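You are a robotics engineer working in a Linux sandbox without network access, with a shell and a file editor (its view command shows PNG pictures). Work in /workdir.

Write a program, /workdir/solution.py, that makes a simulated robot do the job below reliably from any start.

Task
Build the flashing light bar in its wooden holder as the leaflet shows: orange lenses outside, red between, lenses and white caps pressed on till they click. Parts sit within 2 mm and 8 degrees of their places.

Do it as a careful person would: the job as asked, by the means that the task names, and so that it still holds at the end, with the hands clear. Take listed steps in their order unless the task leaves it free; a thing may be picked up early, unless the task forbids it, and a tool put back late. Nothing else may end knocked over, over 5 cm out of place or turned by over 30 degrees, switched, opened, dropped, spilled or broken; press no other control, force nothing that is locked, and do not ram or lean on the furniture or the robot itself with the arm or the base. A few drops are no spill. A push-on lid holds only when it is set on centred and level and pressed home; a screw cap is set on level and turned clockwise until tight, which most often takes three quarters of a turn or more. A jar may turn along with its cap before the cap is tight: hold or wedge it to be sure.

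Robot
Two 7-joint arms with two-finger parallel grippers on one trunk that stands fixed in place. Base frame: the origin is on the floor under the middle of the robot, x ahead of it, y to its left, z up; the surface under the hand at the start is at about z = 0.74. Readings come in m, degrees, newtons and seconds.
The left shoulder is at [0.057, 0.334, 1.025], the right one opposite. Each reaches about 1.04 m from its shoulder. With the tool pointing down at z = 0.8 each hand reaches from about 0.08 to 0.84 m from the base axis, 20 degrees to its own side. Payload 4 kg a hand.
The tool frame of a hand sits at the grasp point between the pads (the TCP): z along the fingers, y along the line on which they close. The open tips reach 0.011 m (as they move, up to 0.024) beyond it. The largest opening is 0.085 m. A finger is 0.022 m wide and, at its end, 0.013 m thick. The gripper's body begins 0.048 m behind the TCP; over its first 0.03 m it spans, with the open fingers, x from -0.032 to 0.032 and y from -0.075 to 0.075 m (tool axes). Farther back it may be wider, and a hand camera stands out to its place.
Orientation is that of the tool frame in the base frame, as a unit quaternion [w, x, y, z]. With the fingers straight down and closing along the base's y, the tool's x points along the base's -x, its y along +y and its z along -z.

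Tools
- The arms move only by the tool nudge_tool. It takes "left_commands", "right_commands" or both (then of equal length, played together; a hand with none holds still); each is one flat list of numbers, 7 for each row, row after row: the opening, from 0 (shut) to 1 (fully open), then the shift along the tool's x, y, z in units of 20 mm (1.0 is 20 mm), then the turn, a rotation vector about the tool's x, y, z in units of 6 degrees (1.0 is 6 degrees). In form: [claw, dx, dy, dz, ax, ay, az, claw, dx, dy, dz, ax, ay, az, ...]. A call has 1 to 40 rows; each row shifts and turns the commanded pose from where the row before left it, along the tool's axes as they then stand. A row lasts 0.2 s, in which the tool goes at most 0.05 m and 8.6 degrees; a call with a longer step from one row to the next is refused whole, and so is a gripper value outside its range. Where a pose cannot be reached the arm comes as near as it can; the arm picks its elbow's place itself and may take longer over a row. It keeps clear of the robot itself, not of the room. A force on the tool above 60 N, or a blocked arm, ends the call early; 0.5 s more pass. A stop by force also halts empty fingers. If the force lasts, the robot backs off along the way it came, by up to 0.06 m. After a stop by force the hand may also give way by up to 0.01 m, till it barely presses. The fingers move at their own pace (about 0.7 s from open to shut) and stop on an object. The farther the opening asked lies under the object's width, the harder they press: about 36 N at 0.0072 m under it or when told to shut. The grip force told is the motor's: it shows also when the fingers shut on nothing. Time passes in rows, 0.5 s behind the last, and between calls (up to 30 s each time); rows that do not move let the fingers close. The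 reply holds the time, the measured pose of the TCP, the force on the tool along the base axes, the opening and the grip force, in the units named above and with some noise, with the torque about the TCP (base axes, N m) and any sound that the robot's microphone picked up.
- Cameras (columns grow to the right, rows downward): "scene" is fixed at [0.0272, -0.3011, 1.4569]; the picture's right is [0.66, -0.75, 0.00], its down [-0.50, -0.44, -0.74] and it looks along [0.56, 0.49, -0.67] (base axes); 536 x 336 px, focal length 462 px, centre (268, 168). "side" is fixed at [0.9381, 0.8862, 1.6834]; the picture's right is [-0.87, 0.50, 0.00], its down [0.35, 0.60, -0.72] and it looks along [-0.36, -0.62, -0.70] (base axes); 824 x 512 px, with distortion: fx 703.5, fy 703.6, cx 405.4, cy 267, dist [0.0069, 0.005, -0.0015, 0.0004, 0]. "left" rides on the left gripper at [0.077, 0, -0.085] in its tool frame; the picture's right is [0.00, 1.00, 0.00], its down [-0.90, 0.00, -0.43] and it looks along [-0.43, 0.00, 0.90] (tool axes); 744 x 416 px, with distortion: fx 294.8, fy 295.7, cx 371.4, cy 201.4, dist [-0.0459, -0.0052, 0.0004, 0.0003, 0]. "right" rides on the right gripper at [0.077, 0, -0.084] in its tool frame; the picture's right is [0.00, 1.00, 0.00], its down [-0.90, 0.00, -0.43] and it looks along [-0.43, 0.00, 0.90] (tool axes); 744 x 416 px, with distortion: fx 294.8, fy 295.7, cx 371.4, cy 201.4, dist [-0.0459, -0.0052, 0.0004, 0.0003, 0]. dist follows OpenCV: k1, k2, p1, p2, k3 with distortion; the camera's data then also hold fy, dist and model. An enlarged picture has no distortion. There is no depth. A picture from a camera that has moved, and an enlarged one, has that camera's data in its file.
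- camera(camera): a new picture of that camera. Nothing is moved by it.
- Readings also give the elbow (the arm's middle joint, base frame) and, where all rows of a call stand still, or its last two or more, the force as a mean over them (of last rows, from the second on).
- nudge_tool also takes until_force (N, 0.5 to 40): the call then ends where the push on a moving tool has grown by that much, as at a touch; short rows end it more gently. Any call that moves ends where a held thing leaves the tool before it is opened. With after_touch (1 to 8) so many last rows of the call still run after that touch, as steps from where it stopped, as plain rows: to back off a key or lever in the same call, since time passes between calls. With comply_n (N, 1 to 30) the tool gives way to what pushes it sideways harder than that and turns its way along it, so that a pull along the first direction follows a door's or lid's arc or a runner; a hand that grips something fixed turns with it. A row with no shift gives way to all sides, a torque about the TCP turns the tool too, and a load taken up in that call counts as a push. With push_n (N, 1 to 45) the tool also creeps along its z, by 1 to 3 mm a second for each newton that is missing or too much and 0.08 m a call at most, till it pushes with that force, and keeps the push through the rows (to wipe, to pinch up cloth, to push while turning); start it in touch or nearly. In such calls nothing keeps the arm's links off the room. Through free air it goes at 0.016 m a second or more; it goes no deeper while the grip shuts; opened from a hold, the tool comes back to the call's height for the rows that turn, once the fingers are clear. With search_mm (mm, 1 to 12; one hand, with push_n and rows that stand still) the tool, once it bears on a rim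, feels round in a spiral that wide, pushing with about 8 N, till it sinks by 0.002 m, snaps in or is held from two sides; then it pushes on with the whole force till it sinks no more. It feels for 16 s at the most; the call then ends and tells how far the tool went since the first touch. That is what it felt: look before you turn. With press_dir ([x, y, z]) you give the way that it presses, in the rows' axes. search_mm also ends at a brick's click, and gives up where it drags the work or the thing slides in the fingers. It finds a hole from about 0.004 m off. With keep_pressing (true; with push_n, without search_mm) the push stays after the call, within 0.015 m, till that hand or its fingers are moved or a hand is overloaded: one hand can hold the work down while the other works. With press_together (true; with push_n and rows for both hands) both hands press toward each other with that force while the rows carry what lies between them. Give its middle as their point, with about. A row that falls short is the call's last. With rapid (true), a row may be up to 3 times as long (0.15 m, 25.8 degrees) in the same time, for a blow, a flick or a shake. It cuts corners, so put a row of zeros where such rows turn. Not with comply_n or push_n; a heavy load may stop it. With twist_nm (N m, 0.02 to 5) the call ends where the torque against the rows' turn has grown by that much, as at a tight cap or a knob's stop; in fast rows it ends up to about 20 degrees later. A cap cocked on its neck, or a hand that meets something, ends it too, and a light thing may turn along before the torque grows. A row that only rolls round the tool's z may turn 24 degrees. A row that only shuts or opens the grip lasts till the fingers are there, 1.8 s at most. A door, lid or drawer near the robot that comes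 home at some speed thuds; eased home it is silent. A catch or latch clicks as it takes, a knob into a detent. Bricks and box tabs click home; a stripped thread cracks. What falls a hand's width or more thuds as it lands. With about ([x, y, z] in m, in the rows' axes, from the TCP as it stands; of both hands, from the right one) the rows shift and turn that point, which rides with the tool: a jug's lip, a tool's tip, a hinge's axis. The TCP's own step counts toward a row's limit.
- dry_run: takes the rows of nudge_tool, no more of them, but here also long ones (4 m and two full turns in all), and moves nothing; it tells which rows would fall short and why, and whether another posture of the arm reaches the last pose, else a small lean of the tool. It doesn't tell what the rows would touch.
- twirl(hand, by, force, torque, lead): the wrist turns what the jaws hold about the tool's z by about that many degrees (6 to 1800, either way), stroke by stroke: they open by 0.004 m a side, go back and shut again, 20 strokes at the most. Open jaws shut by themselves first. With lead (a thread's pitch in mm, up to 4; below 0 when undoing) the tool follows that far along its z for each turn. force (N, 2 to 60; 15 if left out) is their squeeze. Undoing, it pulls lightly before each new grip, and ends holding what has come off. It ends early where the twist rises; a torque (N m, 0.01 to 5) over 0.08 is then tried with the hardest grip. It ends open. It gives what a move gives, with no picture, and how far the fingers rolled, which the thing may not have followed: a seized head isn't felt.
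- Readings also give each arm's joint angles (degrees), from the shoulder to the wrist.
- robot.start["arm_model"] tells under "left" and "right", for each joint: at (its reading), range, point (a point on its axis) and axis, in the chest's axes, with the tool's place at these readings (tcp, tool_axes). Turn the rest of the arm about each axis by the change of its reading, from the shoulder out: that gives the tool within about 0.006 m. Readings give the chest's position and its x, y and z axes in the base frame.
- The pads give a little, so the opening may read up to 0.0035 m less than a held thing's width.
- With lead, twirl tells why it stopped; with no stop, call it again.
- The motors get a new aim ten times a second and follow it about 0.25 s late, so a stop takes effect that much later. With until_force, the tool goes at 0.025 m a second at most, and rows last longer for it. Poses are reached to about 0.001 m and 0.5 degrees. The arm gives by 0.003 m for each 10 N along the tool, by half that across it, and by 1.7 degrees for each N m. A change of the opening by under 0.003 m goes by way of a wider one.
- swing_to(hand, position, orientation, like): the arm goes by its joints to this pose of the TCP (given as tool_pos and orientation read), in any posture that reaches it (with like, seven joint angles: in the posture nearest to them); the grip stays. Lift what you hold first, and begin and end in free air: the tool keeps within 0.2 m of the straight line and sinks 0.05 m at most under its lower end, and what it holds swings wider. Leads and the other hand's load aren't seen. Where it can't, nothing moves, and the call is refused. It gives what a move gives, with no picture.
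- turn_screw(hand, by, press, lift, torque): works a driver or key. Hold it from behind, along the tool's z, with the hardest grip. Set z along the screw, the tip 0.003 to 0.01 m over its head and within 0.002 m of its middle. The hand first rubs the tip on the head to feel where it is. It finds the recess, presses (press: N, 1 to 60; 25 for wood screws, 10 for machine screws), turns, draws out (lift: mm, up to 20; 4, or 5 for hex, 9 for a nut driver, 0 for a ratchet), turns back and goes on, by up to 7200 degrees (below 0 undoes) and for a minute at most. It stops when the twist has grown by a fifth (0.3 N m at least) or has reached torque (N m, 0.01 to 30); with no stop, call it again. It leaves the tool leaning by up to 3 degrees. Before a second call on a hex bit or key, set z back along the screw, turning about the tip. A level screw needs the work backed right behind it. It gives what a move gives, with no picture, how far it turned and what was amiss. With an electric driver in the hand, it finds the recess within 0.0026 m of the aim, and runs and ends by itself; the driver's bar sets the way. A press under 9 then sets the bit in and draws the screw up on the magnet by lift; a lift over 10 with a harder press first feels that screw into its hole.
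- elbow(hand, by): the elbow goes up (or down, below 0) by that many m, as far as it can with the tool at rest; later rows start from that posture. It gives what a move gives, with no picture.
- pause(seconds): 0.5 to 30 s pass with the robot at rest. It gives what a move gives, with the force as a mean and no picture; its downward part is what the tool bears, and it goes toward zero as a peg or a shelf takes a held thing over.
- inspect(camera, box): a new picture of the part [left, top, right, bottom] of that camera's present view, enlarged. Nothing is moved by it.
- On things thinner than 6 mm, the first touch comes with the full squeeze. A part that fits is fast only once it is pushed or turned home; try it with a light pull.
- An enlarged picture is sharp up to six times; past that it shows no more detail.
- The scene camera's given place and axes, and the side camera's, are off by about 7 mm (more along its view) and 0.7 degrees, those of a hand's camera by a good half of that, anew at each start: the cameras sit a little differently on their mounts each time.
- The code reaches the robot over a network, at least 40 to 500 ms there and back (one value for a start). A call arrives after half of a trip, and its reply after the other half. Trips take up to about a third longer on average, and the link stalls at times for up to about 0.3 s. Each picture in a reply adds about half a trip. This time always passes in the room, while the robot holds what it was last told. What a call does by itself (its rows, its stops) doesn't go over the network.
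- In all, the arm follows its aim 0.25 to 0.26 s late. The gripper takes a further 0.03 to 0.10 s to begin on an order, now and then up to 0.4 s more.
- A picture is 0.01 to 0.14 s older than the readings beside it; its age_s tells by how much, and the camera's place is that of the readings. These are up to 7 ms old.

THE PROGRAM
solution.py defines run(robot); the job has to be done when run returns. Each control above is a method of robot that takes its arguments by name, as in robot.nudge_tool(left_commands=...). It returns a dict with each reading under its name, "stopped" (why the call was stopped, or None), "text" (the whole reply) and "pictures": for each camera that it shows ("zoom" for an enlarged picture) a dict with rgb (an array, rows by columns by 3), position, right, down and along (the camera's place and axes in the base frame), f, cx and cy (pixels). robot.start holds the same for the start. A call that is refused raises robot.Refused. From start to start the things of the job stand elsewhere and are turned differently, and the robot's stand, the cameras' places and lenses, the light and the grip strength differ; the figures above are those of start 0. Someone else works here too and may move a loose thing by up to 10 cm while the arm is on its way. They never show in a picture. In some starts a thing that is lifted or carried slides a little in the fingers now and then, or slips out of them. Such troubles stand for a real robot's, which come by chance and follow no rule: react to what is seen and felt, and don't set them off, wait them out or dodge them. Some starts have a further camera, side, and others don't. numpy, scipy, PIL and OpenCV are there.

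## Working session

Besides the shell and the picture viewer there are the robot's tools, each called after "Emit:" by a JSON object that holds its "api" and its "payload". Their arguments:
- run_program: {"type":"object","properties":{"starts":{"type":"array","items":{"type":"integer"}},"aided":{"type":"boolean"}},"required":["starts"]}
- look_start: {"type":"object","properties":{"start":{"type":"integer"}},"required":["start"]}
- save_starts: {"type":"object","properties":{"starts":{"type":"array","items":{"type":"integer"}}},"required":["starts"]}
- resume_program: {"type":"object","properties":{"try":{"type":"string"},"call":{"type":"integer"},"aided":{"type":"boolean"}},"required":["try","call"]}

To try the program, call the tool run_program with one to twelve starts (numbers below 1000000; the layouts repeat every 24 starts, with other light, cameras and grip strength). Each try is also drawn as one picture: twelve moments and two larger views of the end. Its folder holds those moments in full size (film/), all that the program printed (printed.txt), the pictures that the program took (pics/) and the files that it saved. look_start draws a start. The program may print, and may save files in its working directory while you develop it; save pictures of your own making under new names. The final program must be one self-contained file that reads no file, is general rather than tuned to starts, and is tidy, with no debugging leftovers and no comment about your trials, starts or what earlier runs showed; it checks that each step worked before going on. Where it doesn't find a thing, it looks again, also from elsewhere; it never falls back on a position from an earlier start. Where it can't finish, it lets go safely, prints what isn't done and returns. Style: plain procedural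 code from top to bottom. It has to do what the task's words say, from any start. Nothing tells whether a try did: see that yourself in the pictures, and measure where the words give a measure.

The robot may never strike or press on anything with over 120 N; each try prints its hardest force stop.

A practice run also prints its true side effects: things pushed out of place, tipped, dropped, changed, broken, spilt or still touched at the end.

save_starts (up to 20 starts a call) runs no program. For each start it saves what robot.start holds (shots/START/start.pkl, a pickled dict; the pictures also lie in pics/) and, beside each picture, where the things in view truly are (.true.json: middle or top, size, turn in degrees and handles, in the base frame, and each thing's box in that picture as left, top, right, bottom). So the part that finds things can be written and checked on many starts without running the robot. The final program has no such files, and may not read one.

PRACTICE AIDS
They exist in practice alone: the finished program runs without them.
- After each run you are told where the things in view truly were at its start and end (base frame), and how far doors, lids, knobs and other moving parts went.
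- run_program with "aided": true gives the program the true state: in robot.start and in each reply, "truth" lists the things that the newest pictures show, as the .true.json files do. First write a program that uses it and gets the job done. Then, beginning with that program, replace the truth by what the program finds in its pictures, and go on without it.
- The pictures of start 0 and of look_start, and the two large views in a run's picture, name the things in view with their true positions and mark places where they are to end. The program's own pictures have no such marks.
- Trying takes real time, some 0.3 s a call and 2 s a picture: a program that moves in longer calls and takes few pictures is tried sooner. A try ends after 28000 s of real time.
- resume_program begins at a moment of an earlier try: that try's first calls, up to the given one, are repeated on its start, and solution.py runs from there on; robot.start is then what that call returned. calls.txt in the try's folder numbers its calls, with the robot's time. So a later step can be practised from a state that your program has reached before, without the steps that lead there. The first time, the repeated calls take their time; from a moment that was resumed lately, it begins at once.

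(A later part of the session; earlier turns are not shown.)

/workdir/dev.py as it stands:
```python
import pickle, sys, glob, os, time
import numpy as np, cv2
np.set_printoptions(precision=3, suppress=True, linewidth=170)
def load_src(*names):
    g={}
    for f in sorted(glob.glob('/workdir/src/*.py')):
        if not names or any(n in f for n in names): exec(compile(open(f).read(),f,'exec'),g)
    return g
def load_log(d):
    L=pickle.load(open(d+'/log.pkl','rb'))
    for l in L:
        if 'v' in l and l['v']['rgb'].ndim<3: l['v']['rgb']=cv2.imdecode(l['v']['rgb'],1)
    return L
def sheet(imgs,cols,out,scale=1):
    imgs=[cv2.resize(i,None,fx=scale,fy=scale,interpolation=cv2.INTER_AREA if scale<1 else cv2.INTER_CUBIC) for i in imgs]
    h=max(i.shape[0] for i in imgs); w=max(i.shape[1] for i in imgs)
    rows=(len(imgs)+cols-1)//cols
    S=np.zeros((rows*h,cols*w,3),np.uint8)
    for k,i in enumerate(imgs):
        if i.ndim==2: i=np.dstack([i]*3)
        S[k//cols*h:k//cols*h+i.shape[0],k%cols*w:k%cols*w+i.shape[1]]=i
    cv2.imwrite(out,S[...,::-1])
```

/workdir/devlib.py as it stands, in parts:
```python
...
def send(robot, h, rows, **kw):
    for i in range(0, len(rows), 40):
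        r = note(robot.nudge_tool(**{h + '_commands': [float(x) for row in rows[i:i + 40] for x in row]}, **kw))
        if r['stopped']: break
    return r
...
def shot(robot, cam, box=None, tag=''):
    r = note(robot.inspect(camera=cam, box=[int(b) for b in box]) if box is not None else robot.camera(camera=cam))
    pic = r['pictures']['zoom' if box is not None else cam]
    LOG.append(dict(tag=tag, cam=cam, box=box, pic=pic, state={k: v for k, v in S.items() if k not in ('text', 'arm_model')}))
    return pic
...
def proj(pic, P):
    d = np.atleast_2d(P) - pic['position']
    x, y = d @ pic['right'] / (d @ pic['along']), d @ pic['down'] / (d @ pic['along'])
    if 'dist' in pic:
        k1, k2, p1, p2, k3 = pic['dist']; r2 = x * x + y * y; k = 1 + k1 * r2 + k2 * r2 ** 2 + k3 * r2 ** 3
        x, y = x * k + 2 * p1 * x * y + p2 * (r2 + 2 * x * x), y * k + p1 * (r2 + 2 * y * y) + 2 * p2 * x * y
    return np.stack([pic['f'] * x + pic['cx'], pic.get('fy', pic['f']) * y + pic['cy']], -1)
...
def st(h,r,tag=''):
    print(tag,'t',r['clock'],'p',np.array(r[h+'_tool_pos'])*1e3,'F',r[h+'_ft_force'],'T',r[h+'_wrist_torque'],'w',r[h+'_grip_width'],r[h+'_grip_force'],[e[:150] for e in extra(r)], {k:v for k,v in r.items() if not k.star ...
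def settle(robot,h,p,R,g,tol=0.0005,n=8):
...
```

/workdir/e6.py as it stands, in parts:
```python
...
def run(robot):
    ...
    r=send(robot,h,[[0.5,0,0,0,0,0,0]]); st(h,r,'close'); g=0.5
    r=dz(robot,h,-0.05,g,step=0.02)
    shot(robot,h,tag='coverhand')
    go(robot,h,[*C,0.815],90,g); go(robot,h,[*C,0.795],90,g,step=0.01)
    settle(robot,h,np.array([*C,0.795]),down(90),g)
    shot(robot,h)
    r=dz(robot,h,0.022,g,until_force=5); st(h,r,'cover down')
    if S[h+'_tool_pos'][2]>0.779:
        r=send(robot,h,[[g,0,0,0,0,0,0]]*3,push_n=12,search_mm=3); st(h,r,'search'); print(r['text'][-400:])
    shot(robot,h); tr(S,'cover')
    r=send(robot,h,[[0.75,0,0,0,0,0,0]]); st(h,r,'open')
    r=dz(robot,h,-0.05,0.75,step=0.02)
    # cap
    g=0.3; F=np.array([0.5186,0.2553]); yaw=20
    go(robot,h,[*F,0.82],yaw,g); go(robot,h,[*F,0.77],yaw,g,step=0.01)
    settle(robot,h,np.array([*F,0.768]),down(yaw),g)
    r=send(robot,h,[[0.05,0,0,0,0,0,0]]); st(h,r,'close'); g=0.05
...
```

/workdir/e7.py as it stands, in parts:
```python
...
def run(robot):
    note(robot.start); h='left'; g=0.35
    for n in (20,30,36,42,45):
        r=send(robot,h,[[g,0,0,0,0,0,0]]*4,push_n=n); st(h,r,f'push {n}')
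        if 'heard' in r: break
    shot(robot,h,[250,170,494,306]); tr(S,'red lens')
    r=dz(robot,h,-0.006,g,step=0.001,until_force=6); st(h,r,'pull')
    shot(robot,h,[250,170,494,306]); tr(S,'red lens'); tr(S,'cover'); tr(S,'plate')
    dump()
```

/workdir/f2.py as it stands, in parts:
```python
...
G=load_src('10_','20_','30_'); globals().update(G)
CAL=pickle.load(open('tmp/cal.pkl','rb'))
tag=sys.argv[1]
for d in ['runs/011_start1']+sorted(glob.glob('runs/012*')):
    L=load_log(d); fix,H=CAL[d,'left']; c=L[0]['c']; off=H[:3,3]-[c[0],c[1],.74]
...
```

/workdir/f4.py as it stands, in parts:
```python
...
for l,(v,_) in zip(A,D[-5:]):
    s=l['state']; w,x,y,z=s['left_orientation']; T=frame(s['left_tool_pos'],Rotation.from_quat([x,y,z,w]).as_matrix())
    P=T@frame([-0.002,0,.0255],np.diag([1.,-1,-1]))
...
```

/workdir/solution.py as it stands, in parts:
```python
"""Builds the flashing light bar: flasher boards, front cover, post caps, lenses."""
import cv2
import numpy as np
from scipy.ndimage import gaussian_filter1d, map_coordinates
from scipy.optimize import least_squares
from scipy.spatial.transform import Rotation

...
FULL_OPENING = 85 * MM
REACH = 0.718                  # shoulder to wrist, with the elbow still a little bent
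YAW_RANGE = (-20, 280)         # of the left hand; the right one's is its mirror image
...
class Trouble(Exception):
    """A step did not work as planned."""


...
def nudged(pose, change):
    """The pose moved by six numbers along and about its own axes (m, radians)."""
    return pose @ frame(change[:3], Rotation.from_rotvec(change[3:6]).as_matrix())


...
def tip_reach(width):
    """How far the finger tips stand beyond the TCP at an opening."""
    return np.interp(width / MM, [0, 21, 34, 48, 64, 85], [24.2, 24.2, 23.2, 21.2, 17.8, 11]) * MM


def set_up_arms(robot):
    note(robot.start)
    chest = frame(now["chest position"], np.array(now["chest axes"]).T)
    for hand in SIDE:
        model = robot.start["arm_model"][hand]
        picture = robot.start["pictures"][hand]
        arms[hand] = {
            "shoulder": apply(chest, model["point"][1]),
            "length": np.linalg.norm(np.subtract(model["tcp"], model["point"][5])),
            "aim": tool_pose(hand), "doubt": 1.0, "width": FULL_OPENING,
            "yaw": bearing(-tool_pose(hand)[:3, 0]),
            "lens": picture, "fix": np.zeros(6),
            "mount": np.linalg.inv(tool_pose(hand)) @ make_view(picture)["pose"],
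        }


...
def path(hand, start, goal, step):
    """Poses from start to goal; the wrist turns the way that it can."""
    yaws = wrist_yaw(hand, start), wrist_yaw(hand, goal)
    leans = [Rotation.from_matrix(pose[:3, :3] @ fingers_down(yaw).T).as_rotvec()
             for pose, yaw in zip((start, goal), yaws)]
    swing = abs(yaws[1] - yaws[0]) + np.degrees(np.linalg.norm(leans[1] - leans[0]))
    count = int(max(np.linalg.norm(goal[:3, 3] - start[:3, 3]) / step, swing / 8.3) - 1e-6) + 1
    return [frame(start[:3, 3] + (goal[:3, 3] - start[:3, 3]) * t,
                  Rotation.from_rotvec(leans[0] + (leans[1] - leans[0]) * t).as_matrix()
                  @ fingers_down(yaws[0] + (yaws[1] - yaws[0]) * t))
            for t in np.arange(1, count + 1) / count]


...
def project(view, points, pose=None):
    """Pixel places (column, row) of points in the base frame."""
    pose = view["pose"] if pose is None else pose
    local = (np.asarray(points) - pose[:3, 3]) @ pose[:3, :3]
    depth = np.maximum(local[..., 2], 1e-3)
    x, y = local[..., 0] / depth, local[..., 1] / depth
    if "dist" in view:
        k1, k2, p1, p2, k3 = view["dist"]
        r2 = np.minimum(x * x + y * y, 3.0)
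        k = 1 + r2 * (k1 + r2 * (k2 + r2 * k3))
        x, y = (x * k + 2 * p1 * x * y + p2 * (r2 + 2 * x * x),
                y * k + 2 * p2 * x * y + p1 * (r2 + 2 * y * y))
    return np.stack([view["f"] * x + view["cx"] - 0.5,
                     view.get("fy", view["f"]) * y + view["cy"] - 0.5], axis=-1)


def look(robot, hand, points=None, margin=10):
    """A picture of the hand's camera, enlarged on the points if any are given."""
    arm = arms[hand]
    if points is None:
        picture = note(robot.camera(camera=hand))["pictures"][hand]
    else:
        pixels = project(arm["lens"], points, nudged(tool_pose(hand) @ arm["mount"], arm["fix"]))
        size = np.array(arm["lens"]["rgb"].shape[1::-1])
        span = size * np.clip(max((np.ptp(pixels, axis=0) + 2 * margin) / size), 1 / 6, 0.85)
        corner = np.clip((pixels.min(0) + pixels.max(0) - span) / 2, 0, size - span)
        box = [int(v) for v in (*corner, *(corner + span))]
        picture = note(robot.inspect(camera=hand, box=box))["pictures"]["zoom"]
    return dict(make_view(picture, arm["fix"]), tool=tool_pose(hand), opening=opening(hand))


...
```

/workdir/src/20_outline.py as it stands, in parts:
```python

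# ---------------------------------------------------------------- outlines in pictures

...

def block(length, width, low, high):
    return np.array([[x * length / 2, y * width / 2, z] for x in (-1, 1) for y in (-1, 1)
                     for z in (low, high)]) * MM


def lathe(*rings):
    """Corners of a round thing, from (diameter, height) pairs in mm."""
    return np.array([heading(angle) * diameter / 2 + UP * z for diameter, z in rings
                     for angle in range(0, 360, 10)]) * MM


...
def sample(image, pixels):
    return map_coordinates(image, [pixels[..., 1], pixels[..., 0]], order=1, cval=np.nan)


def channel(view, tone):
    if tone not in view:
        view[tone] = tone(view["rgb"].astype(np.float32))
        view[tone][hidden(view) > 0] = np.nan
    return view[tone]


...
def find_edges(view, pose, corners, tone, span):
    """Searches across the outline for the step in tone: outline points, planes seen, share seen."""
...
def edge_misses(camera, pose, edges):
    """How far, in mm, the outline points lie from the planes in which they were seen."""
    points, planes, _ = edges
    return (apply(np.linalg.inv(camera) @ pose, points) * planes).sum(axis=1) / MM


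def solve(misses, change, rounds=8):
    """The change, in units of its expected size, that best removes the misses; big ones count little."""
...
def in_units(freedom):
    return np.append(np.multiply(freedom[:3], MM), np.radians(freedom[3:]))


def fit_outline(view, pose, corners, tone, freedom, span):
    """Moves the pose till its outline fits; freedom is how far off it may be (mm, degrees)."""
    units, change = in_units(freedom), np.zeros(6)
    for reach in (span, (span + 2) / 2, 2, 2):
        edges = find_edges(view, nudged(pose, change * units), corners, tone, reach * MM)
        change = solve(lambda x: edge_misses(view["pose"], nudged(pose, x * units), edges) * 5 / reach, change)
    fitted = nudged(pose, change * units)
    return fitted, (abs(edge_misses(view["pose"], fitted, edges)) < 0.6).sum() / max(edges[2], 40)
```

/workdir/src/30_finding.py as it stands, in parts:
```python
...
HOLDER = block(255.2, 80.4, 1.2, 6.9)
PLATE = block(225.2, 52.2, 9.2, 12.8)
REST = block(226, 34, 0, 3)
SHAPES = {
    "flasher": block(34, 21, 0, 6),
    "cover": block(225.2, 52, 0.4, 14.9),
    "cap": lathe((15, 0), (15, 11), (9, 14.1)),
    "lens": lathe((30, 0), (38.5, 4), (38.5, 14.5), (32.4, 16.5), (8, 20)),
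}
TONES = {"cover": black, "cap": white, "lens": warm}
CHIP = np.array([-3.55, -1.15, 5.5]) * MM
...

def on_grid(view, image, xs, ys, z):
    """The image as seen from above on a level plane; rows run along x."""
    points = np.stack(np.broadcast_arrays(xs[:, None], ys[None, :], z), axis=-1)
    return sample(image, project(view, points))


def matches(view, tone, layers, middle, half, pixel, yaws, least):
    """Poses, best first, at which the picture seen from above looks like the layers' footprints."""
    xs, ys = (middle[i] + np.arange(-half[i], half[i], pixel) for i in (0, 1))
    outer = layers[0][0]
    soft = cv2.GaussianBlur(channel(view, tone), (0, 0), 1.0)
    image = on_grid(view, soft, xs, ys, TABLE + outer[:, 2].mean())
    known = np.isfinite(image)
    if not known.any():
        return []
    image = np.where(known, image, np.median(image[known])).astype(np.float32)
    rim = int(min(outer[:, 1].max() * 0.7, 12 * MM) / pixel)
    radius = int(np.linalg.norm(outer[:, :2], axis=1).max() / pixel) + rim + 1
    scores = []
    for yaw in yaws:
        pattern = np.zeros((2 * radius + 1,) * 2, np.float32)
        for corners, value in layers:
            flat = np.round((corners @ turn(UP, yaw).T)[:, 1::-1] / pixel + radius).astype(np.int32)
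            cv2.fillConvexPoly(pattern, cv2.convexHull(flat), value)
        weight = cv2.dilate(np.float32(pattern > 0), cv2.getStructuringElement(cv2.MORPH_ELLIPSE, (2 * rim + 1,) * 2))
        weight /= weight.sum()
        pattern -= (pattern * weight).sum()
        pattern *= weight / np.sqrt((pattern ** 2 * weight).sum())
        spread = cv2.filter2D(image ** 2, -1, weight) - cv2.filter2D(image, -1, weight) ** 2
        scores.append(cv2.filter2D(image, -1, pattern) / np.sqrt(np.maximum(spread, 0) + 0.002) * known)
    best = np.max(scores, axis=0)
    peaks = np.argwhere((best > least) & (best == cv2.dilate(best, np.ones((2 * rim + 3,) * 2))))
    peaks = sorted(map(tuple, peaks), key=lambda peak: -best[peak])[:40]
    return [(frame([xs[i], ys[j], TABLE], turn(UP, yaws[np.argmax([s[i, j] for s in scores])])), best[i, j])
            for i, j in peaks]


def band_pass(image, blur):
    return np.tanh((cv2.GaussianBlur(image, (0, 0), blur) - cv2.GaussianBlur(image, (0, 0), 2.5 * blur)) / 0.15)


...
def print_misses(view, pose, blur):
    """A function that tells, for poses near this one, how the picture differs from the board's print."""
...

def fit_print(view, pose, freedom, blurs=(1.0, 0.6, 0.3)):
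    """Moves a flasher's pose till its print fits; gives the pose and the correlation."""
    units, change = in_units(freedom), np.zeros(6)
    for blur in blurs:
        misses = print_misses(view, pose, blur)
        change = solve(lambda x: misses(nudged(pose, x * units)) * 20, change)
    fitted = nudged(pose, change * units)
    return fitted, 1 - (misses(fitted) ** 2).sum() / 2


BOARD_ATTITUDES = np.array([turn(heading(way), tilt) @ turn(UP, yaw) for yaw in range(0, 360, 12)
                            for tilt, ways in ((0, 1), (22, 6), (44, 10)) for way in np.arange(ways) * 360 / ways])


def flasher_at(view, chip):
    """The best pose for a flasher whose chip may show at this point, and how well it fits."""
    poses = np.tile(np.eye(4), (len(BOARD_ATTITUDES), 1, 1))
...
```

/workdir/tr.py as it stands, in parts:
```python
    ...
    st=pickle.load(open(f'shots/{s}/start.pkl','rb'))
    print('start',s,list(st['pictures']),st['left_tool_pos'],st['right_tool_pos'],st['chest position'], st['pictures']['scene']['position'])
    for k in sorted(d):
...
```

```bash
cd /workdir && cat > src/10_base.py <<'EOF'
"""Builds the flashing light bar: flasher boards, front cover, post caps, lenses.

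Each hand first calibrates its camera on the wooden holder. Every part is then looked at from just
above, gripped, looked at again in the fingers, and set in by touch. A part that lies askew, too far
away or too close to something is first set down on free mat and gripped anew.
"""
import functools

import cv2
import numpy as np
from scipy.ndimage import gaussian_filter1d, map_coordinates
from scipy.spatial.transform import Rotation
from scipy.special import ndtr

MM = 0.001
UP = np.array([0.0, 0.0, 1.0])
TABLE = 0.74
CARRY = TABLE + 0.085          # TCP height at which the fingers and their load clear the work
SIDE = {"left": 1, "right": -1}
FULL_OPENING = 85 * MM
REACH = 0.72                   # shoulder to wrist, with the elbow still a little bent
YAW_RANGE = (-20, 280)         # of the left hand; the right one's is its mirror image
TOUCH = 4                      # N

arms = {}                      # what is known of each arm: aim, camera mount, its view of the holder
now = {}                       # the newest readings
work = {}                      # the holder, the rest beside it, and where other things stand
parts = []                     # the parts that have been seen


class Trouble(Exception):
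    """A step did not work as planned."""


# ---------------------------------------------------------------- frames

def rotation(vector):
    return cv2.Rodrigues(np.array(vector, float))[0]


def turn(axis, degrees):
    return rotation(np.radians(degrees) * np.asarray(axis))


def heading(degrees):
    return np.array([np.cos(np.radians(degrees)), np.sin(np.radians(degrees)), 0.0])


def bearing(vector):
    return np.degrees(np.arctan2(vector[1], vector[0]))


def wrap(degrees):
    return (degrees + 180) % 360 - 180


def frame(position, axes=np.eye(3)):
    pose = np.eye(4)
    pose[:3, :3], pose[:3, 3] = axes, position
    return pose


def shifted(pose, shift):
    return frame(pose[:3, 3] + shift, pose[:3, :3])


def nudged(pose, change):
    """The pose moved by six numbers along and about its own axes (m, radians)."""
    return pose @ frame(change[:3], rotation(change[3:6]))


def change_between(start, end):
    change = np.linalg.inv(start) @ end
    return np.append(change[:3, 3], Rotation.from_matrix(change[:3, :3]).as_rotvec())


def apply(pose, points):
    return np.asarray(points) @ pose[:3, :3].T + pose[:3, 3]


def distance(a, b, axes=3):
    return np.linalg.norm(a[:axes, 3] - b[:axes, 3])


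def angle_between(a, b):
    return np.degrees(np.linalg.norm(change_between(a, b)[3:]))


def tilt_of(pose):
    return np.degrees(np.arccos(np.clip(pose[2, 2], -1, 1)))


def fingers_down(yaw, lean=0):
    """Tool axes with the fingers down, or leaning toward the heading yaw, which the camera faces."""
    return turn(UP, yaw) @ turn([0, 1, 0], 180 - lean)


# ---------------------------------------------------------------- the arms

def note(reply):
    now.update(reply)
    now["clicked"] = now.get("clicked") or "snap" in str(reply.get("heard"))
    return reply


def tool_pose(hand):
    w, x, y, z = now[hand + "_orientation"]
    return frame(now[hand + "_tool_pos"], Rotation.from_quat([x, y, z, w]).as_matrix())


def opening(hand):
    return now[hand + "_grip_width"]


def tip_reach(width):
    """How far the finger tips stand beyond the TCP at an opening."""
    return np.interp(width / MM, [0, 21, 34, 48, 64, 85], [24.2, 24.2, 23.2, 21.2, 17.8, 11]) * MM


def set_up_arms(robot):
    note(robot.start)
    chest = frame(now["chest position"], np.array(now["chest axes"]).T)
    for hand in SIDE:
        model = robot.start["arm_model"][hand]
        picture = robot.start["pictures"][hand]
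        arms[hand] = {
            "shoulder": apply(chest, model["point"][1]),
            "length": np.linalg.norm(np.subtract(model["tcp"], model["point"][5])),
            "aim": tool_pose(hand), "doubt": 1.0, "width": FULL_OPENING, "load": None,
            "lens": picture, "fix": np.zeros(6),
            "mount": np.linalg.inv(tool_pose(hand)) @ make_view(picture)["pose"],
        }


def stretch(hand, position, axes):
    wrist = position - axes[:3, 2] * arms[hand]["length"]
    return np.linalg.norm(wrist - arms[hand]["shoulder"], axis=-1)


def wrist_yaw(hand, axes):
    """The tool's yaw, counted along the way that this wrist can turn."""
    level = np.cross(axes[:3, 1], UP) if abs(axes[2, 1]) < abs(axes[2, 0]) else -axes[:3, 0]
    low = sum(YAW_RANGE) / 2 - 180
    return SIDE[hand] * ((SIDE[hand] * bearing(level) - low) % 360 + low)


def can_reach(hand, position, axes):
    """Whether the hand can work at that position (or those), and hover over it."""
    turnable = YAW_RANGE[0] <= SIDE[hand] * wrist_yaw(hand, axes) <= YAW_RANGE[1]
    return turnable & (np.maximum(stretch(hand, position, axes), stretch(hand, position + UP * 0.06, axes)) < REACH)


def path(hand, start, goal, step):
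    """Poses from start to goal; the wrist turns the way that it can."""
    yaws = wrist_yaw(hand, start), wrist_yaw(hand, goal)
    leans = [Rotation.from_matrix(pose[:3, :3] @ fingers_down(yaw).T).as_rotvec()
             for pose, yaw in zip((start, goal), yaws)]
    swing = abs(yaws[1] - yaws[0]) + np.degrees(np.linalg.norm(leans[1] - leans[0]))
    count = int(max(distance(start, goal) / step, swing / 8.2)) + 1
    return [frame(start[:3, 3] + (goal[:3, 3] - start[:3, 3]) * t,
                  rotation(leans[0] + (leans[1] - leans[0]) * t) @ fingers_down(yaws[0] + (yaws[1] - yaws[0]) * t))
            for t in np.arange(1, count + 1) / count]


def play(robot, hand, poses, **options):
    """Sends the poses as rows. Rows count from the arm's aim, which is followed through the noisy arrivals."""
    arm = arms[hand]
    for first in range(0, len(poses), 40):
        steps = [arm["aim"]] + poses[first:first + 40]
        rows = [[arm["width"] / FULL_OPENING, *change_between(a, b) / np.repeat([0.02, np.radians(6)], 3)]
                for a, b in zip(steps, steps[1:])]
        reply = note(robot.nudge_tool(**{hand + "_commands": np.ravel(rows).tolist()}, **options))
        aim, here = steps[-1], tool_pose(hand)
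        if "push_n" in options or (reply["stopped"] and "until_force" in options):
            way = aim[:3, 2] if "push_n" in options else aim[:3, 3] - steps[0][:3, 3]
            aim = shifted(aim, way * (way @ (here - aim)[:3, 3]) / (way @ way + 1e-12))
            arm["doubt"] += 0.5
        elif not reply["stopped"]:
            trust = arm["doubt"] / (arm["doubt"] + 1)
            aim, arm["doubt"] = nudged(aim, trust * change_between(aim, here)), trust + 0.07
        if "search_mm" in options or distance(here, aim) > 5 * MM or angle_between(here, aim) > 2:
            aim, arm["doubt"] = here, 1.0
        arm["aim"] = aim
        if reply["stopped"]:
            break
    return reply


def move(robot, hand, *goals, step=40 * MM, **options):
    poses = [arms[hand]["aim"]]
    for goal in goals:
        poses += path(hand, poses[-1], goal, step)
    return play(robot, hand, poses[1:], **options)


def feel_toward(robot, hand, goal):
    """Moves slowly to the goal, or till a touch; tells how far short of it the hand is."""
    move(robot, hand, goal, step=5 * MM, until_force=TOUCH)
    return distance(tool_pose(hand), goal)


def set_fingers(robot, hand, width):
    arms[hand]["width"] = float(np.clip(width, 0, FULL_OPENING))
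    return play(robot, hand, [arms[hand]["aim"]])


def raised(pose):
    return shifted(pose, UP * max(CARRY - pose[2, 3], 0))


def check_load(hand):
    load = arms[hand]["load"]
    if load and opening(hand) < load["width"] - 3 * MM:
        arms[hand]["load"] = None
        work["lost at"] = tool_pose(hand)[:3, 3]
        raise Trouble(f"the {load['part']['name']} slipped out of the fingers")


def travel(robot, hand, goal):
    """Goes up, across and down to the goal, with the other hand out of the way."""
    for other in SIDE:
        if other != hand:
            park(robot, other)
    arms[hand]["parked"] = False
    move(robot, hand, raised(arms[hand]["aim"]), raised(goal), goal, goal)
    check_load(hand)
    if distance(tool_pose(hand), goal) > 8 * MM or angle_between(tool_pose(hand), goal) > 3:
        raise Trouble(f"the {hand} arm fell short of a pose")


def park(robot, hand, swing=False):
    """Takes the hand to its own side; by a swing, into a posture that leaves the wrist free to turn."""
    arm = arms[hand]
    if arm.get("parked"):
        return
    goal = frame(arm["shoulder"] + [0.36, SIDE[hand] * 0.08, -0.02], fingers_down(SIDE[hand] * 60))
    x, y, z, w = Rotation.from_matrix(goal[:3, :3]).as_quat()
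    if not swing:
        move(robot, hand, shifted(arm["aim"], UP * max(CARRY + 0.06 - arm["aim"][2, 3], 0)), goal)
    try:
        note(robot.swing_to(hand=hand, position=goal[:3, 3].tolist(), orientation=[w, x, y, z],
                            like=[-25, 15, -20, 105, 5, 60, 100]))
        arm["aim"], arm["doubt"] = tool_pose(hand), 1.0
    except robot.Refused:
        move(robot, hand, goal)
    arm["parked"] = True


# ---------------------------------------------------------------- cameras

def make_view(picture, fix=np.zeros(6)):
    axes = np.stack([picture["right"], picture["down"], picture["along"]], axis=1)
    given = frame(picture["position"], Rotation.from_matrix(axes).as_matrix())
    return dict(picture, given=given, pose=nudged(given, fix))


def project(view, points, pose=None):
    """Pixel places (column, row) of points in the base frame."""
    pose = view["pose"] if pose is None else pose
    local = (np.asarray(points) - pose[:3, 3]) @ pose[:3, :3]
    depth = np.maximum(local[..., 2], 1e-3)
    x, y = local[..., 0] / depth, local[..., 1] / depth
    if "dist" in view:
        k1, k2, p1, p2, k3 = view["dist"]
        r2 = np.minimum(x * x + y * y, 3.0)
        k = 1 + r2 * (k1 + r2 * (k2 + r2 * k3))
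        x, y = (x * k + 2 * p1 * x * y + p2 * (r2 + 2 * x * x),
                y * k + 2 * p2 * x * y + p1 * (r2 + 2 * y * y))
    return np.stack([view["f"] * x + view["cx"] - 0.5,
                     view.get("fy", view["f"]) * y + view["cy"] - 0.5], axis=-1)


def look(robot, hand, points=None, margin=10):
    """A picture of the hand's camera, enlarged on the points if any are given."""
    arm = arms[hand]
    if points is None:
        picture = note(robot.camera(camera=hand))["pictures"][hand]
    else:
        pixels = project(arm["lens"], points, nudged(tool_pose(hand) @ arm["mount"], arm["fix"]))
        size = np.array(arm["lens"]["rgb"].shape[1::-1])
        span = size * np.clip(max((np.ptp(pixels, axis=0) + 2 * margin) / size), 1 / 6, 0.85)
        corner = np.clip((pixels.min(0) + pixels.max(0) - span) / 2, 0, size - span)
        box = [int(v) for v in (*corner, *(corner + span))]
        picture = note(robot.inspect(camera=hand, box=box))["pictures"]["zoom"]
    return dict(make_view(picture, arm["fix"]), tool=tool_pose(hand), opening=opening(hand))


def view_from(robot, hand, target, yaw, away, lean=0):
    """Takes the camera to where it sees the target from that far away, clear of the fingers."""
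    across = heading(bearing(target - arms[hand]["shoulder"]) - 90)
    sight = arms[hand]["mount"][:3, 3] + away * np.array([-0.26, 0, 0.966])
    for degrees in range(lean, 60, 2):
        axes = turn(across, degrees) @ fingers_down(SIDE[hand] * yaw)
        if stretch(hand, target - axes @ sight, axes) < REACH:
            break
    travel(robot, hand, frame(target - axes @ sight, axes))
EOF
python3 - <<'EOF'
s=open('/workdir/src/20_outline.py').read()
a=s.index('def fit_outline')
s=s[:a]+'''def fit_outline(views, pose, corners, tone, freedom, span):
    """Moves the pose till its outline fits; freedom is how far off it may be (mm, degrees)."""
    units, change = in_units(freedom), np.zeros(6)

    def misses(x):
        return np.concatenate([edge_misses(view["pose"], nudged(pose, x * units), edges) for view, edges in seen])
    for reach in (span, (span + 2) / 2, 2, 2):
        seen = [(view, find_edges(view, nudged(pose, change * units), corners, tone, reach * MM)) for view in views]
        change = solve(lambda x: misses(x) * 5 / reach, change)
    visible = sum(edges[2] for view, edges in seen)
    return nudged(pose, change * units), (abs(misses(change)) < 0.6).sum() / max(visible, 40)
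'''
s=s.replace('''def block(length, width, low, high):
    return np.array([[x * length / 2, y * width / 2, z] for x in (-1, 1) for y in (-1, 1)
                     for z in (low, high)]) * MM
''','''def block(length, width, low, high, x=0, y=0):
    """Corners of a box, from its measures in mm."""
    return np.array([[x + i * length / 2, y + j * width / 2, z] for i in (-1, 1) for j in (-1, 1)
                     for z in (low, high)]) * MM
''')
open('/workdir/src/20_outline.py','w').write(s)

s=open('/workdir/src/30_finding.py').read()
a=s.index('def on_grid'); b=s.index('def band_pass')
s=s[:a]+'''def on_grid(view, image, xs, ys, z):
    """The image as seen from above on a level plane; rows run along x."""
    points = np.stack(np.broadcast_arrays(xs[:, None], ys[None, :], z), axis=-1)
    return sample(image, project(view, points))


def disc(radius):
    return cv2.getStructuringElement(cv2.MORPH_ELLIPSE, (2 * radius + 1,) * 2)


def matches(view, tone, layers, middle, half, pixel, yaws=(0,), least=0.5):
    """Poses, best first, at which the picture seen from above looks like the layers' footprints."""
    outer = layers[0][0]
    rim = int(min(outer[:, 1].max() * 0.7, 12 * MM) / pixel)
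    radius = int(np.linalg.norm(outer[:, :2], axis=1).max() / pixel) + rim + 1
    xs, ys = (middle[i] + pixel * np.arange(-int(half[i] / pixel) - radius, half[i] / pixel + radius) for i in (0, 1))
    image = on_grid(view, cv2.GaussianBlur(channel(view, tone), (0, 0), 1.0), xs, ys, middle[2] + outer[:, 2].mean())
    known, image = np.float32(np.isfinite(image)), np.nan_to_num(image)
    scores = []
    for yaw in yaws:
        pattern = np.zeros((2 * radius + 1,) * 2, np.float32)
        for corners, value in layers:
            flat = np.round((corners @ turn(UP, yaw).T)[:, 1::-1] / pixel + radius).astype(np.int32)
            cv2.fillConvexPoly(pattern, cv2.convexHull(flat), value)
        weight = cv2.dilate(np.float32(pattern > 0), disc(rim))
        weight /= weight.sum()
        share = np.maximum(cv2.filter2D(known, -1, weight), 0.1)
        i, ii, p, pp, ip = (cv2.filter2D(a, -1, weight * b) / share for a, b in (
            (image, 1), (image ** 2, 1), (known, pattern), (known, pattern ** 2), (image, pattern)))
        scores.append((ip - i * p) / np.sqrt((abs(ii - i * i) + 0.002) * (abs(pp - p * p) + 0.002)) * share ** 0.4)
    best = np.max(scores, axis=0)
    peaks = np.argwhere((best > least) & (best == cv2.dilate(best, disc(rim + 1))))
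    peaks = [(i, j) for i, j in peaks if radius <= i < len(xs) - radius and radius <= j < len(ys) - radius]
    return [frame([xs[i], ys[j], middle[2]], turn(UP, yaws[np.argmax([score[i, j] for score in scores])]))
            for i, j in sorted(peaks, key=lambda peak: -best[peak])[:60]]


'''+s[b:]
a=s.index('def fit_print')
s=s[:a]+'''def fit_print(view, pose, freedom, blurs):
    """Moves a flasher's pose till its print fits; gives the pose and the correlation."""
    units, change = in_units(freedom), np.zeros(6)
    for blur in blurs:
        misses = print_misses(view, pose, blur)
        change = solve(lambda x: misses(nudged(pose, x * units)) * 20, change)
    fitted = nudged(pose, change * units)
    return fitted, 1 - (misses(fitted) ** 2).sum() / 2


def flasher_at(view, chip):
    """The best pose for a flasher whose chip may show at this point, and how well it fits."""
    poses = np.tile(np.eye(4), (len(BOARD_ATTITUDES), 1, 1))
    poses[:, :3, :3], poses[:, :3, 3] = BOARD_ATTITUDES, chip - BOARD_ATTITUDES @ CHIP
    scores = 1 - (print_misses(view, poses[0], 1.0)(poses) ** 2).sum(axis=1) / 2
    best = [i for i in np.argsort(-scores)[:5] if scores[i] > 0.53]
    rough = [fit_print(view, poses[i], (4, 4, 8, 25, 25, 15), (1.0,)) for i in best]
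    fine = [fit_print(view, pose, (3, 3, 8, 15, 15, 8), (0.5, 0.25)) for pose, score in rough if score > 0.65]
    return max(fine, key=lambda fit: fit[1], default=(poses[0], 0))


def find(view, kind, middle, half):
    """Poses and scores of the things of that kind that lie in the view, about a point of the table."""
    if kind == "flasher":
        chips = matches(view, dark, [(lathe((6, CHIP[2] / MM)), 1)], middle, half, 0.7 * MM)
        fits = [flasher_at(view, chip[:3, 3] + UP * CHIP[2]) for chip in chips]
    else:
        pixel, yaws, span = {"cover": (3, range(-180, 0, 5), 10), "cap": (1, [0], 4), "lens": (2, [0], 6)}[kind]
        fits = [fit_outline([view], pose, SHAPES[kind], TONES[kind], (span, span, 0.3, 0.2, 0.2, 4), span)
                for pose in matches(view, TONES[kind], [(SHAPES[kind], 1)], middle, half, pixel * MM, yaws)[:12]]
    return sorted((fit for fit in fits if fit[1] > 0.55), key=lambda fit: -fit[1])


def name_of(view, kind, pose):
    if kind != "lens":
        return kind
    pixels = project(view, apply(pose, lathe((14, 18), (26, 17))))
    red, green = (np.nanmedian(sample(view["rgb"][..., i].astype(np.float32), pixels)) for i in (0, 1))
    return "orange lens" if green > 0.35 * red else "red lens"


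def holder_in(view, middle, half):
    """The holder's rough pose, with its x axis toward the right of one who reads the leaflet, or None."""
    found = matches(view, warm, [(HOLDER, 1), (PLATE, 0.35)], middle, half, 4 * MM, range(-180, 0, 5), 0.6)
    return found[0] if found else None


def calibrate(views, holder):
    """Finds how the camera sits on the hand and where the holder is, from views of the holder."""
    units = np.append(in_units((5, 5, 5, 0.5, 0.5, 0.5)), in_units((10, 10, 1, 0, 0, 3)))
    change = np.zeros(12)

    def misses(x):
        fix, pose = nudged(np.eye(4), (x * units)[:6]), nudged(holder, (x * units)[6:])
        return np.concatenate([edge_misses(view["given"] @ fix, pose, edges) for view, edges in seen])
    for reach in (16, 10, 6, 3, 2, 2):
        fix, pose = (change * units)[:6], nudged(holder, (change * units)[6:])
        for view in views:
            view["pose"] = nudged(view["given"], fix)
        seen = [(view, find_edges(view, pose, corners, tone, reach * MM))
                for view in views for corners, tone in ((HOLDER, warm), (PLATE, cool))[:1 + (reach < 5)]]
        change = solve(lambda x: misses(x) * 5 / reach, change)
    score = (abs(misses(change)) < 0.6).sum() / max(sum(edges[2] for view, edges in seen), 400)
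    return (change * units)[:6], nudged(holder, (change * units)[6:]), score
'''
s=s.replace('''def on_grid''','''def on_grid''',1)
s=s.replace(''')


def on_grid''',''')
BOARD_ATTITUDES = np.array([turn(heading(way), tilt) @ turn(UP, yaw) for yaw in range(0, 360, 12)
                            for tilt, ways in ((0, 1), (22, 6), (44, 10)) for way in np.arange(ways) * 360 / ways])


def on_grid''',1)
open('/workdir/src/30_finding.py','w').write(s)
EOF
cat > d1.py <<'EOF'
from dev import *
G=load_src('10_','20_','30_'); globals().update(G)
CAL=pickle.load(open('tmp/cal.pkl','rb'))
for n in range(12):
    S=pickle.load(open('shots/%d/start.pkl'%n,'rb')); t0=time.time()
    r={k:holder_in(make_view(p),np.array([.6,0,TABLE]),(.3,.5)) for k,p in S['pictures'].items()}
    print(n,{k:None if P is None else (np.round(P[:2,3],3).tolist(),round(bearing(P[:,0]))) for k,P in r.items()},'%.1f'%(time.time()-t0))
for d in ['runs/011_start1']+sorted(glob.glob('runs/012*')):
    L=load_log(d); fix,H=CAL[d,'left']; c=L[0]['c']; off=H[:3,3]-[c[0],c[1],.74]
    T={tuple(t['centre']):t for l in L for t in l['truth'] or []}
    s='';t0=time.time()
    for l in [l for l in L if l['tag']=='survey']:
        v=l['v']; v['pose']=nudged(v['given'],fix); mid=np.r_[l['t'][:2],H[2,3]]
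        for kind in ('cover','cap','lens'):
            for P,q in find(v,kind,mid,(.14,.22)):
                nm=name_of(v,kind,P)
                e=min((np.linalg.norm(P[:2,3]-off[:2]-t['centre'][:2]) for t in T.values() if nm in t['name']),default=9)/MM
                s+=' %s %.2f %s;'%(nm.replace(' lens',''),q,'%.1f'%e if e<5 else 'FALSE%s'%np.round(P[:2,3]-c[:2],2))
        for P in matches(v,white,[(REST,1)],mid,(.14,.22),3*MM,range(-180,0,5),0.5)[:2]:
            P,q=fit_outline([v],P,REST,white,(10,10,.3,.2,.2,4),8); s+=' rest %.2f %s;'%(q,np.round((P[:2,3]-H[:2,3])/MM,1))
        s+=' |'
    print(d[9:],'%.1fs'%(time.time()-t0),s)
EOF
timeout 560 python3 d1.py
```

```text
0 {'scene': ([0.564, 0.056], -90), 'right': ([0.572, 0.06], -90), 'left': ([0.58, 0.048], -90), 'side': ([0.584, 0.04], -90)} 14.7
1 {'scene': ([0.676, -0.04], -90), 'right': ([0.672, -0.044], -90), 'left': ([0.676, -0.052], -90), 'side': ([0.676, -0.044], -90)} 14.6
2 {'scene': ([0.628, 0.104], -90), 'right': ([0.624, 0.104], -90), 'left': ([0.624, 0.104], -90), 'side': ([0.628, 0.108], -90)} 16.6
3 {'scene': ([0.608, 0.052], -90), 'right': ([0.62, 0.056], -90), 'left': ([0.62, 0.048], -90), 'side': ([0.628, 0.056], -90)} 15.0
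4 {'scene': ([0.644, 0.096], -90), 'right': ([0.628, 0.1], -90), 'left': ([0.62, 0.104], -90), 'side': ([0.62, 0.104], -90)} 16.8
5 {'scene': ([0.576, 0.112], -90), 'right': ([0.576, 0.1], -90), 'left': ([0.584, 0.104], -90), 'side': ([0.572, 0.1], -90)} 15.4
6 {'scene': ([0.608, -0.096], -90), 'right': ([0.624, -0.096], -90), 'left': ([0.624, -0.1], -90), 'side': ([0.636, -0.084], -90)} 16.8
7 {'scene': ([0.68, 0.096], -90), 'right': ([0.68, 0.108], -90), 'left': ([0.668, 0.108], -90), 'side': ([0.672, 0.112], -90)} 16.7
8 {'scene': ([0.636, -0.04], -90), 'right': ([0.628, -0.048], -90), 'left': ([0.628, -0.044], -90), 'side': ([0.62, -0.052], -90)} 14.7
9 {'scene': ([0.696, 0.028], -90), 'right': ([0.68, 0.012], -90), 'left': ([0.672, 0.004], -90), 'side': ([0.676, 0.004], -90)} 15.5
10 {'scene': ([0.564, 0.076], -90), 'right': ([0.58, 0.056], -90), 'left': ([0.58, 0.044], -90), 'side': ([0.572, 0.052], -90)} 14.8
11 {'scene': ([0.568, 0.104], -90), 'right': ([0.576, 0.108], -90), 'left': ([0.572, 0.1], -90), 'side': ([0.58, 0.096], -90)} 16.0
start1 32.2s  cover 1.00 0.2; red 0.94 1.0; rest 0.71 [221.5  38. ]; rest 0.42 [ 221. -148.]; | cover 0.91 FALSE[-0.22 -0.08]; cover 0.89 FALSE[-0.22 -0.19]; cover 0.88 FALSE[ 0. -0.]; cover 0.83 FALSE[-0.22 -0.11]; cover 0.69 FALSE[-0.04 -0.33]; cap 0.68 FALSE[ 0.02 -0.1 ]; red 1.00 0.5; orange 0.97 0.9; orange 0.89 0.4; red 0.88 0.3; rest 0.57 [-3.9  0.4]; rest 0.53 [-192.4  -63.9]; | cover 0.93 FALSE[-0.22  0.25]; cover 0.93 FALSE[-0.22  0.13]; cover 0.88 FALSE[ 0. -0.]; cap 0.56 FALSE[-0.18  0.03]; rest 0.50 [-107.   117.2]; rest 0.43 [-106.9  151.4]; | cap 1.00 0.8; cap 1.00 0.7; rest 0.60 [220.8  27.1]; rest 0.69 [220.9  93.1]; |
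start10 30.5s  cover 0.93 FALSE[ 0.11 -0.34]; cover 0.93 FALSE[ 0.11 -0.34]; cover 0.85 0.2; red 0.85 0.4; rest 0.87 [ 220.9 -150.6]; rest 0.87 [221.4 -95. ]; | cover 0.82 FALSE[-0.22 -0.12]; cover 0.81 FALSE[ 0. -0.]; cap 0.56 FALSE[-0.08 -0.14]; red 0.96 1.0; orange 0.93 1.3; orange 0.93 0.4; red 0.76 0.7; rest 0.76 [-4.  -1.1]; rest 0.49 [-106.3 -291.1]; | cover 0.86 FALSE[-0.22  0.24]; cover 0.84 FALSE[-0.22  0.14]; cover 0.82 FALSE[ 0. -0.]; cap 0.97 1.1; cap 0.57 FALSE[-0.18  0.06]; rest 0.50 [-108.1  116.5]; rest 0.44 [-107.8  150.8]; | cap 1.00 0.9; cap 0.75 FALSE[-0.01  0.37]; rest 0.95 [220.4 127.9]; rest 0.96 [219.9  62.3]; |
start2 30.4s  cover 1.00 0.4; cover 0.91 FALSE[ 0. -0.]; cover 0.76 FALSE[ 0.12 -0.34]; red 0.93 0.9; rest 0.45 [61.5 -5.1]; rest 0.40 [ 61.5 -48.8]; | cover 0.86 FALSE[-0.21 -0.14]; cover 0.82 FALSE[ 0.01 -0.  ]; cover 0.80 FALSE[-0.02 -0.34]; cover 0.80 FALSE[-0.09 -0.34]; cover 0.80 FALSE[-0.09 -0.34]; cover 0.78 FALSE[-0.1  -0.34]; cover 0.78 FALSE[-0.09 -0.34]; cover 0.78 FALSE[-0.09 -0.34]; cover 0.78 FALSE[-0.08 -0.34]; cover 0.55 FALSE[ 0.01 -0.03]; cap 0.66 FALSE[-0.11 -0.07]; cap 0.58 FALSE[-0.1  -0.14]; orange 0.92 0.8; red 0.82 1.0; orange 0.77 1.0; rest 0.63 [-2.1  0.2]; rest 0.61 [-2.2 73.7]; | cover 0.90 FALSE[-0.21  0.11]; cover 0.88 FALSE[ 0.01 -0.  ]; cap 1.00 0.5; cap 1.00 0.5; cap 0.57 FALSE[-0.18  0.02]; rest 0.53 [-112.4  117. ]; rest 0.47 [-112.5  151.2]; | cover 1.00 1.4; cover 0.62 FALSE[ 0. -0.]; cap 1.00 0.2; rest 0.93 [213.   55.3]; rest 0.62 [220.3 181.4]; |
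start4 30.6s  cover 1.00 0.6; cover 0.91 FALSE[ 0. -0.]; cover 0.73 FALSE[ 0.14 -0.34]; cover 0.69 FALSE[ 0.11 -0.05]; red 0.89 0.5; rest 0.48 [ 61.2 -10.3]; rest 0.49 [202.3 -69.4]; | cover 0.86 FALSE[-0.22 -0.15]; cover 0.85 FALSE[-0.09 -0.34]; cover 0.85 FALSE[-0.03 -0.34]; cover 0.82 FALSE[-0.1  -0.34]; cover 0.82 FALSE[-0.09 -0.34]; cover 0.82 FALSE[-0.09 -0.34]; cover 0.82 FALSE[ 0. -0.]; cap 0.68 FALSE[-0.09 -0.05]; cap 0.59 FALSE[-0.18  0.07]; red 0.96 0.5; orange 0.89 0.1; red 0.88 0.1; orange 0.88 0.5; rest 0.45 [-3.3  0.2]; rest 0.49 [-106.  -291.1]; | cover 0.91 FALSE[-0.22  0.1 ]; cover 0.88 FALSE[ 0. -0.]; cap 0.94 0.7; cap 0.56 FALSE[-0.18  0.02]; rest 0.54 [-112.8  116.5]; rest 0.45 [-112.8  150.7]; | cap 1.00 0.5; rest 0.52 [195.5 127.3]; rest 0.55 [197.7  51.6]; |
start5 30.3s  cover 0.88 FALSE[ 0.1  -0.33]; cover 0.85 FALSE[ 0. -0.]; cover 0.78 0.6; red 0.76 0.9; rest 0.75 [209.2  40. ]; rest 0.62 [200.7 -43.6]; | cover 0.83 FALSE[ 0.01 -0.  ]; cover 0.82 FALSE[-0.21 -0.13]; cover 0.80 FALSE[-0.21 -0.16]; cover 0.75 FALSE[-0.1  -0.33]; cover 0.72 FALSE[-0.07 -0.33]; cover 0.70 FALSE[-0.04 -0.33]; cap 0.63 FALSE[-0.08 -0.15]; red 1.00 0.5; orange 0.92 0.4; red 0.81 0.2; orange 0.80 0.4; rest 0.53 [-4.1  0.3]; rest 0.28 [-113.3   95.8]; | cover 0.91 FALSE[-0.21  0.12]; cover 0.89 FALSE[-0.21  0.27]; cover 0.88 FALSE[ 0. -0.]; cap 1.00 0.3; rest 0.53 [-112.9  116.9]; rest 0.46 [-112.8  151.2]; | cap 1.00 0.5; cap 0.98 0.5; cap 0.78 FALSE[-0.01  0.37]; rest 0.94 [209.4  49.2]; rest 0.94 [206.9  25.2]; |
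start6 30.1s  cover 1.00 1.4; cover 1.00 FALSE[ 0. -0.]; cover 0.59 FALSE[ 0.12 -0.34]; red 0.97 0.3; rest 0.09 [65.7 -7.5]; rest 0.35 [ 62.1 -71.7]; | cover 0.88 FALSE[-0.08 -0.34]; cover 0.88 FALSE[-0.03 -0.34]; cover 0.86 FALSE[-0.22 -0.06]; cover 0.82 FALSE[-0.05 -0.34]; cover 0.82 FALSE[ 0. -0.]; cap 0.67 FALSE[-0.1  -0.02]; cap 0.57 FALSE[-0.11 -0.1 ]; orange 1.00 1.0; orange 0.90 1.5; red 0.88 1.3; rest 0.55 [-2.8 -1.2]; rest 0.55 [-2.2 61.7]; | cover 0.88 FALSE[ 0. -0.]; cover 0.87 FALSE[-0.22  0.13]; cover 0.83 FALSE[0.   0.02]; cap 1.00 0.7; cap 0.56 FALSE[-0.19  0.02]; red 0.95 1.5; rest 0.20 [-110.6  116.9]; rest 0.45 [-113.2  151.1]; | cover 1.00 1.5; cap 1.00 0.7; cap 0.55 FALSE[-0.01  0.32]; rest 0.89 [220.2  36.9]; rest 0.81 [220.5  65.1]; |
start7 30.3s  cover 1.00 0.6; cover 1.00 FALSE[0. 0.]; cover 0.72 FALSE[ 0.23 -0.06]; cover 0.59 FALSE[ 0.13 -0.33]; red 0.93 0.5; rest 0.81 [231.5  59.7]; rest 0.79 [229.6  80.8]; | cover 0.91 FALSE[-0.22 -0.17]; cover 0.88 FALSE[-0.22 -0.14]; cover 0.85 FALSE[-0.22 -0.12]; cover 0.84 FALSE[ 0. -0.]; cover 0.80 FALSE[0.   0.06]; cover 0.78 FALSE[-0.08 -0.33]; cover 0.70 FALSE[-0.03 -0.33]; cap 0.76 FALSE[ 0.01 -0.11]; cap 0.66 FALSE[-0.13 -0.13]; cap 0.65 FALSE[-0.12 -0.03]; cap 0.57 FALSE[-0.18  0.05]; orange 0.98 0.8; orange 0.97 0.4; red 0.96 1.3; red 0.82 0.4; rest 0.50 [-4.4 -0.4]; rest 0.53 [-4.3 21.8]; | cover 0.88 FALSE[ 0. -0.]; cover 0.88 FALSE[-0.22  0.13]; cover 0.83 FALSE[0.   0.02]; cap 0.56 FALSE[-0.18  0.02]; cap 0.55 FALSE[-0.18  0.35]; rest 0.52 [-113.3  116.9]; rest 0.44 [-113.2  151. ]; | cover 1.00 2.1; cap 1.00 0.9; cap 1.00 1.0; rest 0.38 [218.4 160.6]; rest 0.39 [220.6 191.5]; |
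start8 30.4s  cover 1.00 0.7; cover 1.00 FALSE[0. 0.]; cover 0.67 FALSE[ 0.12 -0.33]; red 0.93 0.7; | cover 0.86 FALSE[-0.22 -0.08]; cover 0.85 FALSE[0. 0.]; cover 0.78 FALSE[-0.08 -0.33]; cover 0.78 FALSE[-0.1  -0.33]; cover 0.78 FALSE[-0.04 -0.33]; cover 0.58 FALSE[ 0.   -0.03]; cap 0.64 FALSE[-0.13 -0.14]; cap 0.63 FALSE[-0.18  0.05]; cap 0.60 FALSE[-0.16  0.07]; cap 0.58 FALSE[-0.08 -0.05]; red 1.00 1.0; orange 0.99 0.6; orange 0.93 0.9; red 0.90 0.2; rest 0.70 [-1.9  0.5]; rest 0.68 [-2.1 22.8]; | cover 0.88 FALSE[0. 0.]; cover 0.86 FALSE[-0.22  0.13]; cover 0.83 FALSE[0.   0.02]; cap 0.96 0.1; cap 0.58 FALSE[-0.18  0.01]; cap 0.57 FALSE[-0.18  0.1 ]; cap 0.57 FALSE[-0.18  0.06]; rest 0.51 [-106.9  117.2]; rest 0.43 [-107.   151.4]; | cap 1.00 0.4; rest 0.94 [221.2  41.7]; rest 0.90 [221.2  86.3]; |
start9 30.3s  cover 1.00 2.0; cover 1.00 FALSE[0. 0.]; cover 0.86 FALSE[ 0.12 -0.33]; cover 0.83 FALSE[0.16 0.09]; cover 0.76 FALSE[0.   0.06]; red 0.96 1.5; rest 0.52 [ 222.4 -149.4]; rest 0.53 [ 222.7 -109. ]; | cover 0.85 FALSE[-0.22 -0.1 ]; cover 0.83 FALSE[ 0. -0.]; cover 0.80 FALSE[-0.03 -0.33]; cover 0.78 FALSE[-0.09 -0.33]; cover 0.78 FALSE[-0.09 -0.33]; cover 0.75 FALSE[-0.1  -0.33]; cover 0.75 FALSE[-0.1  -0.33]; cover 0.75 FALSE[-0.09 -0.33]; cover 0.75 FALSE[-0.09 -0.33]; cap 0.68 FALSE[-0.09 -0.04]; cap 0.65 FALSE[-0.11 -0.14]; orange 0.97 0.6; red 0.89 0.7; orange 0.84 0.6; rest 0.50 [-3.7 -0.4]; rest 0.51 [-3.1 73.1]; | cover 0.90 FALSE[-0.22  0.13]; cover 0.88 FALSE[ 0. -0.]; cover 0.83 FALSE[0.   0.02]; cap 1.00 0.5; cap 1.00 0.4; cap 0.59 FALSE[-0.18  0.02]; cap 0.56 FALSE[-0.18  0.36]; rest 0.53 [-113.4  117. ]; rest 0.45 [-113.2  151.1]; | cover 1.00 0.4; cover 0.84 FALSE[ 0.13 -0.  ]; cap 1.00 0.6; cap 0.69 FALSE[-0.02  0.24]; rest 0.81 [220.5  25.5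]; rest 0.69 [221.6 198.5]; |
```

```bash
cd /workdir && cat > p2.py <<'EOF'
from dev import *
G=load_src('10_','20_','30_'); globals().update(G)
CAL=pickle.load(open('tmp/cal.pkl','rb'))
def rect(v,pose,hx,hy,px,z):
    xs,ys=np.meshgrid(np.arange(-hx,hx,px)+px/2,np.arange(-hy,hy,px)+px/2)
    q=project(v,apply(pose,np.stack([xs,-ys,0*xs+z],-1)*MM)).astype(np.float32)
    return cv2.remap(v['rgb'],q[...,0],q[...,1],cv2.INTER_CUBIC)
d='runs/012_start4'; L=load_log(d); fix,H=CAL[d,'left']
V=[l['v'] for l in L if l['h']=='left']
for v in V: v['pose']=nudged(v['given'],fix)
P=frame(H[:3,3]+[-.1128,.1165,0],turn(UP,-90)); out=[]
for i,z in ((0,3),(1,3),(7,3),(0,12),(1,12),(7,12)):
    A=rect(V[i],P,125,28,0.14,z)
    for x in (-113,-103,103,113): X=int((x+125)/.14); cv2.line(A,(X,0),(X,400),(255,0,0),1)
    for y in (-17,-6,6,17): Y=int((28-y)/.14); cv2.line(A,(0,Y),(2000,Y),(255,0,0),1)
    out.append(A)
sheet(out,1,'tmp/a.png',0.7)
EOF
python3 p2.py
```

```text
(no output)
```

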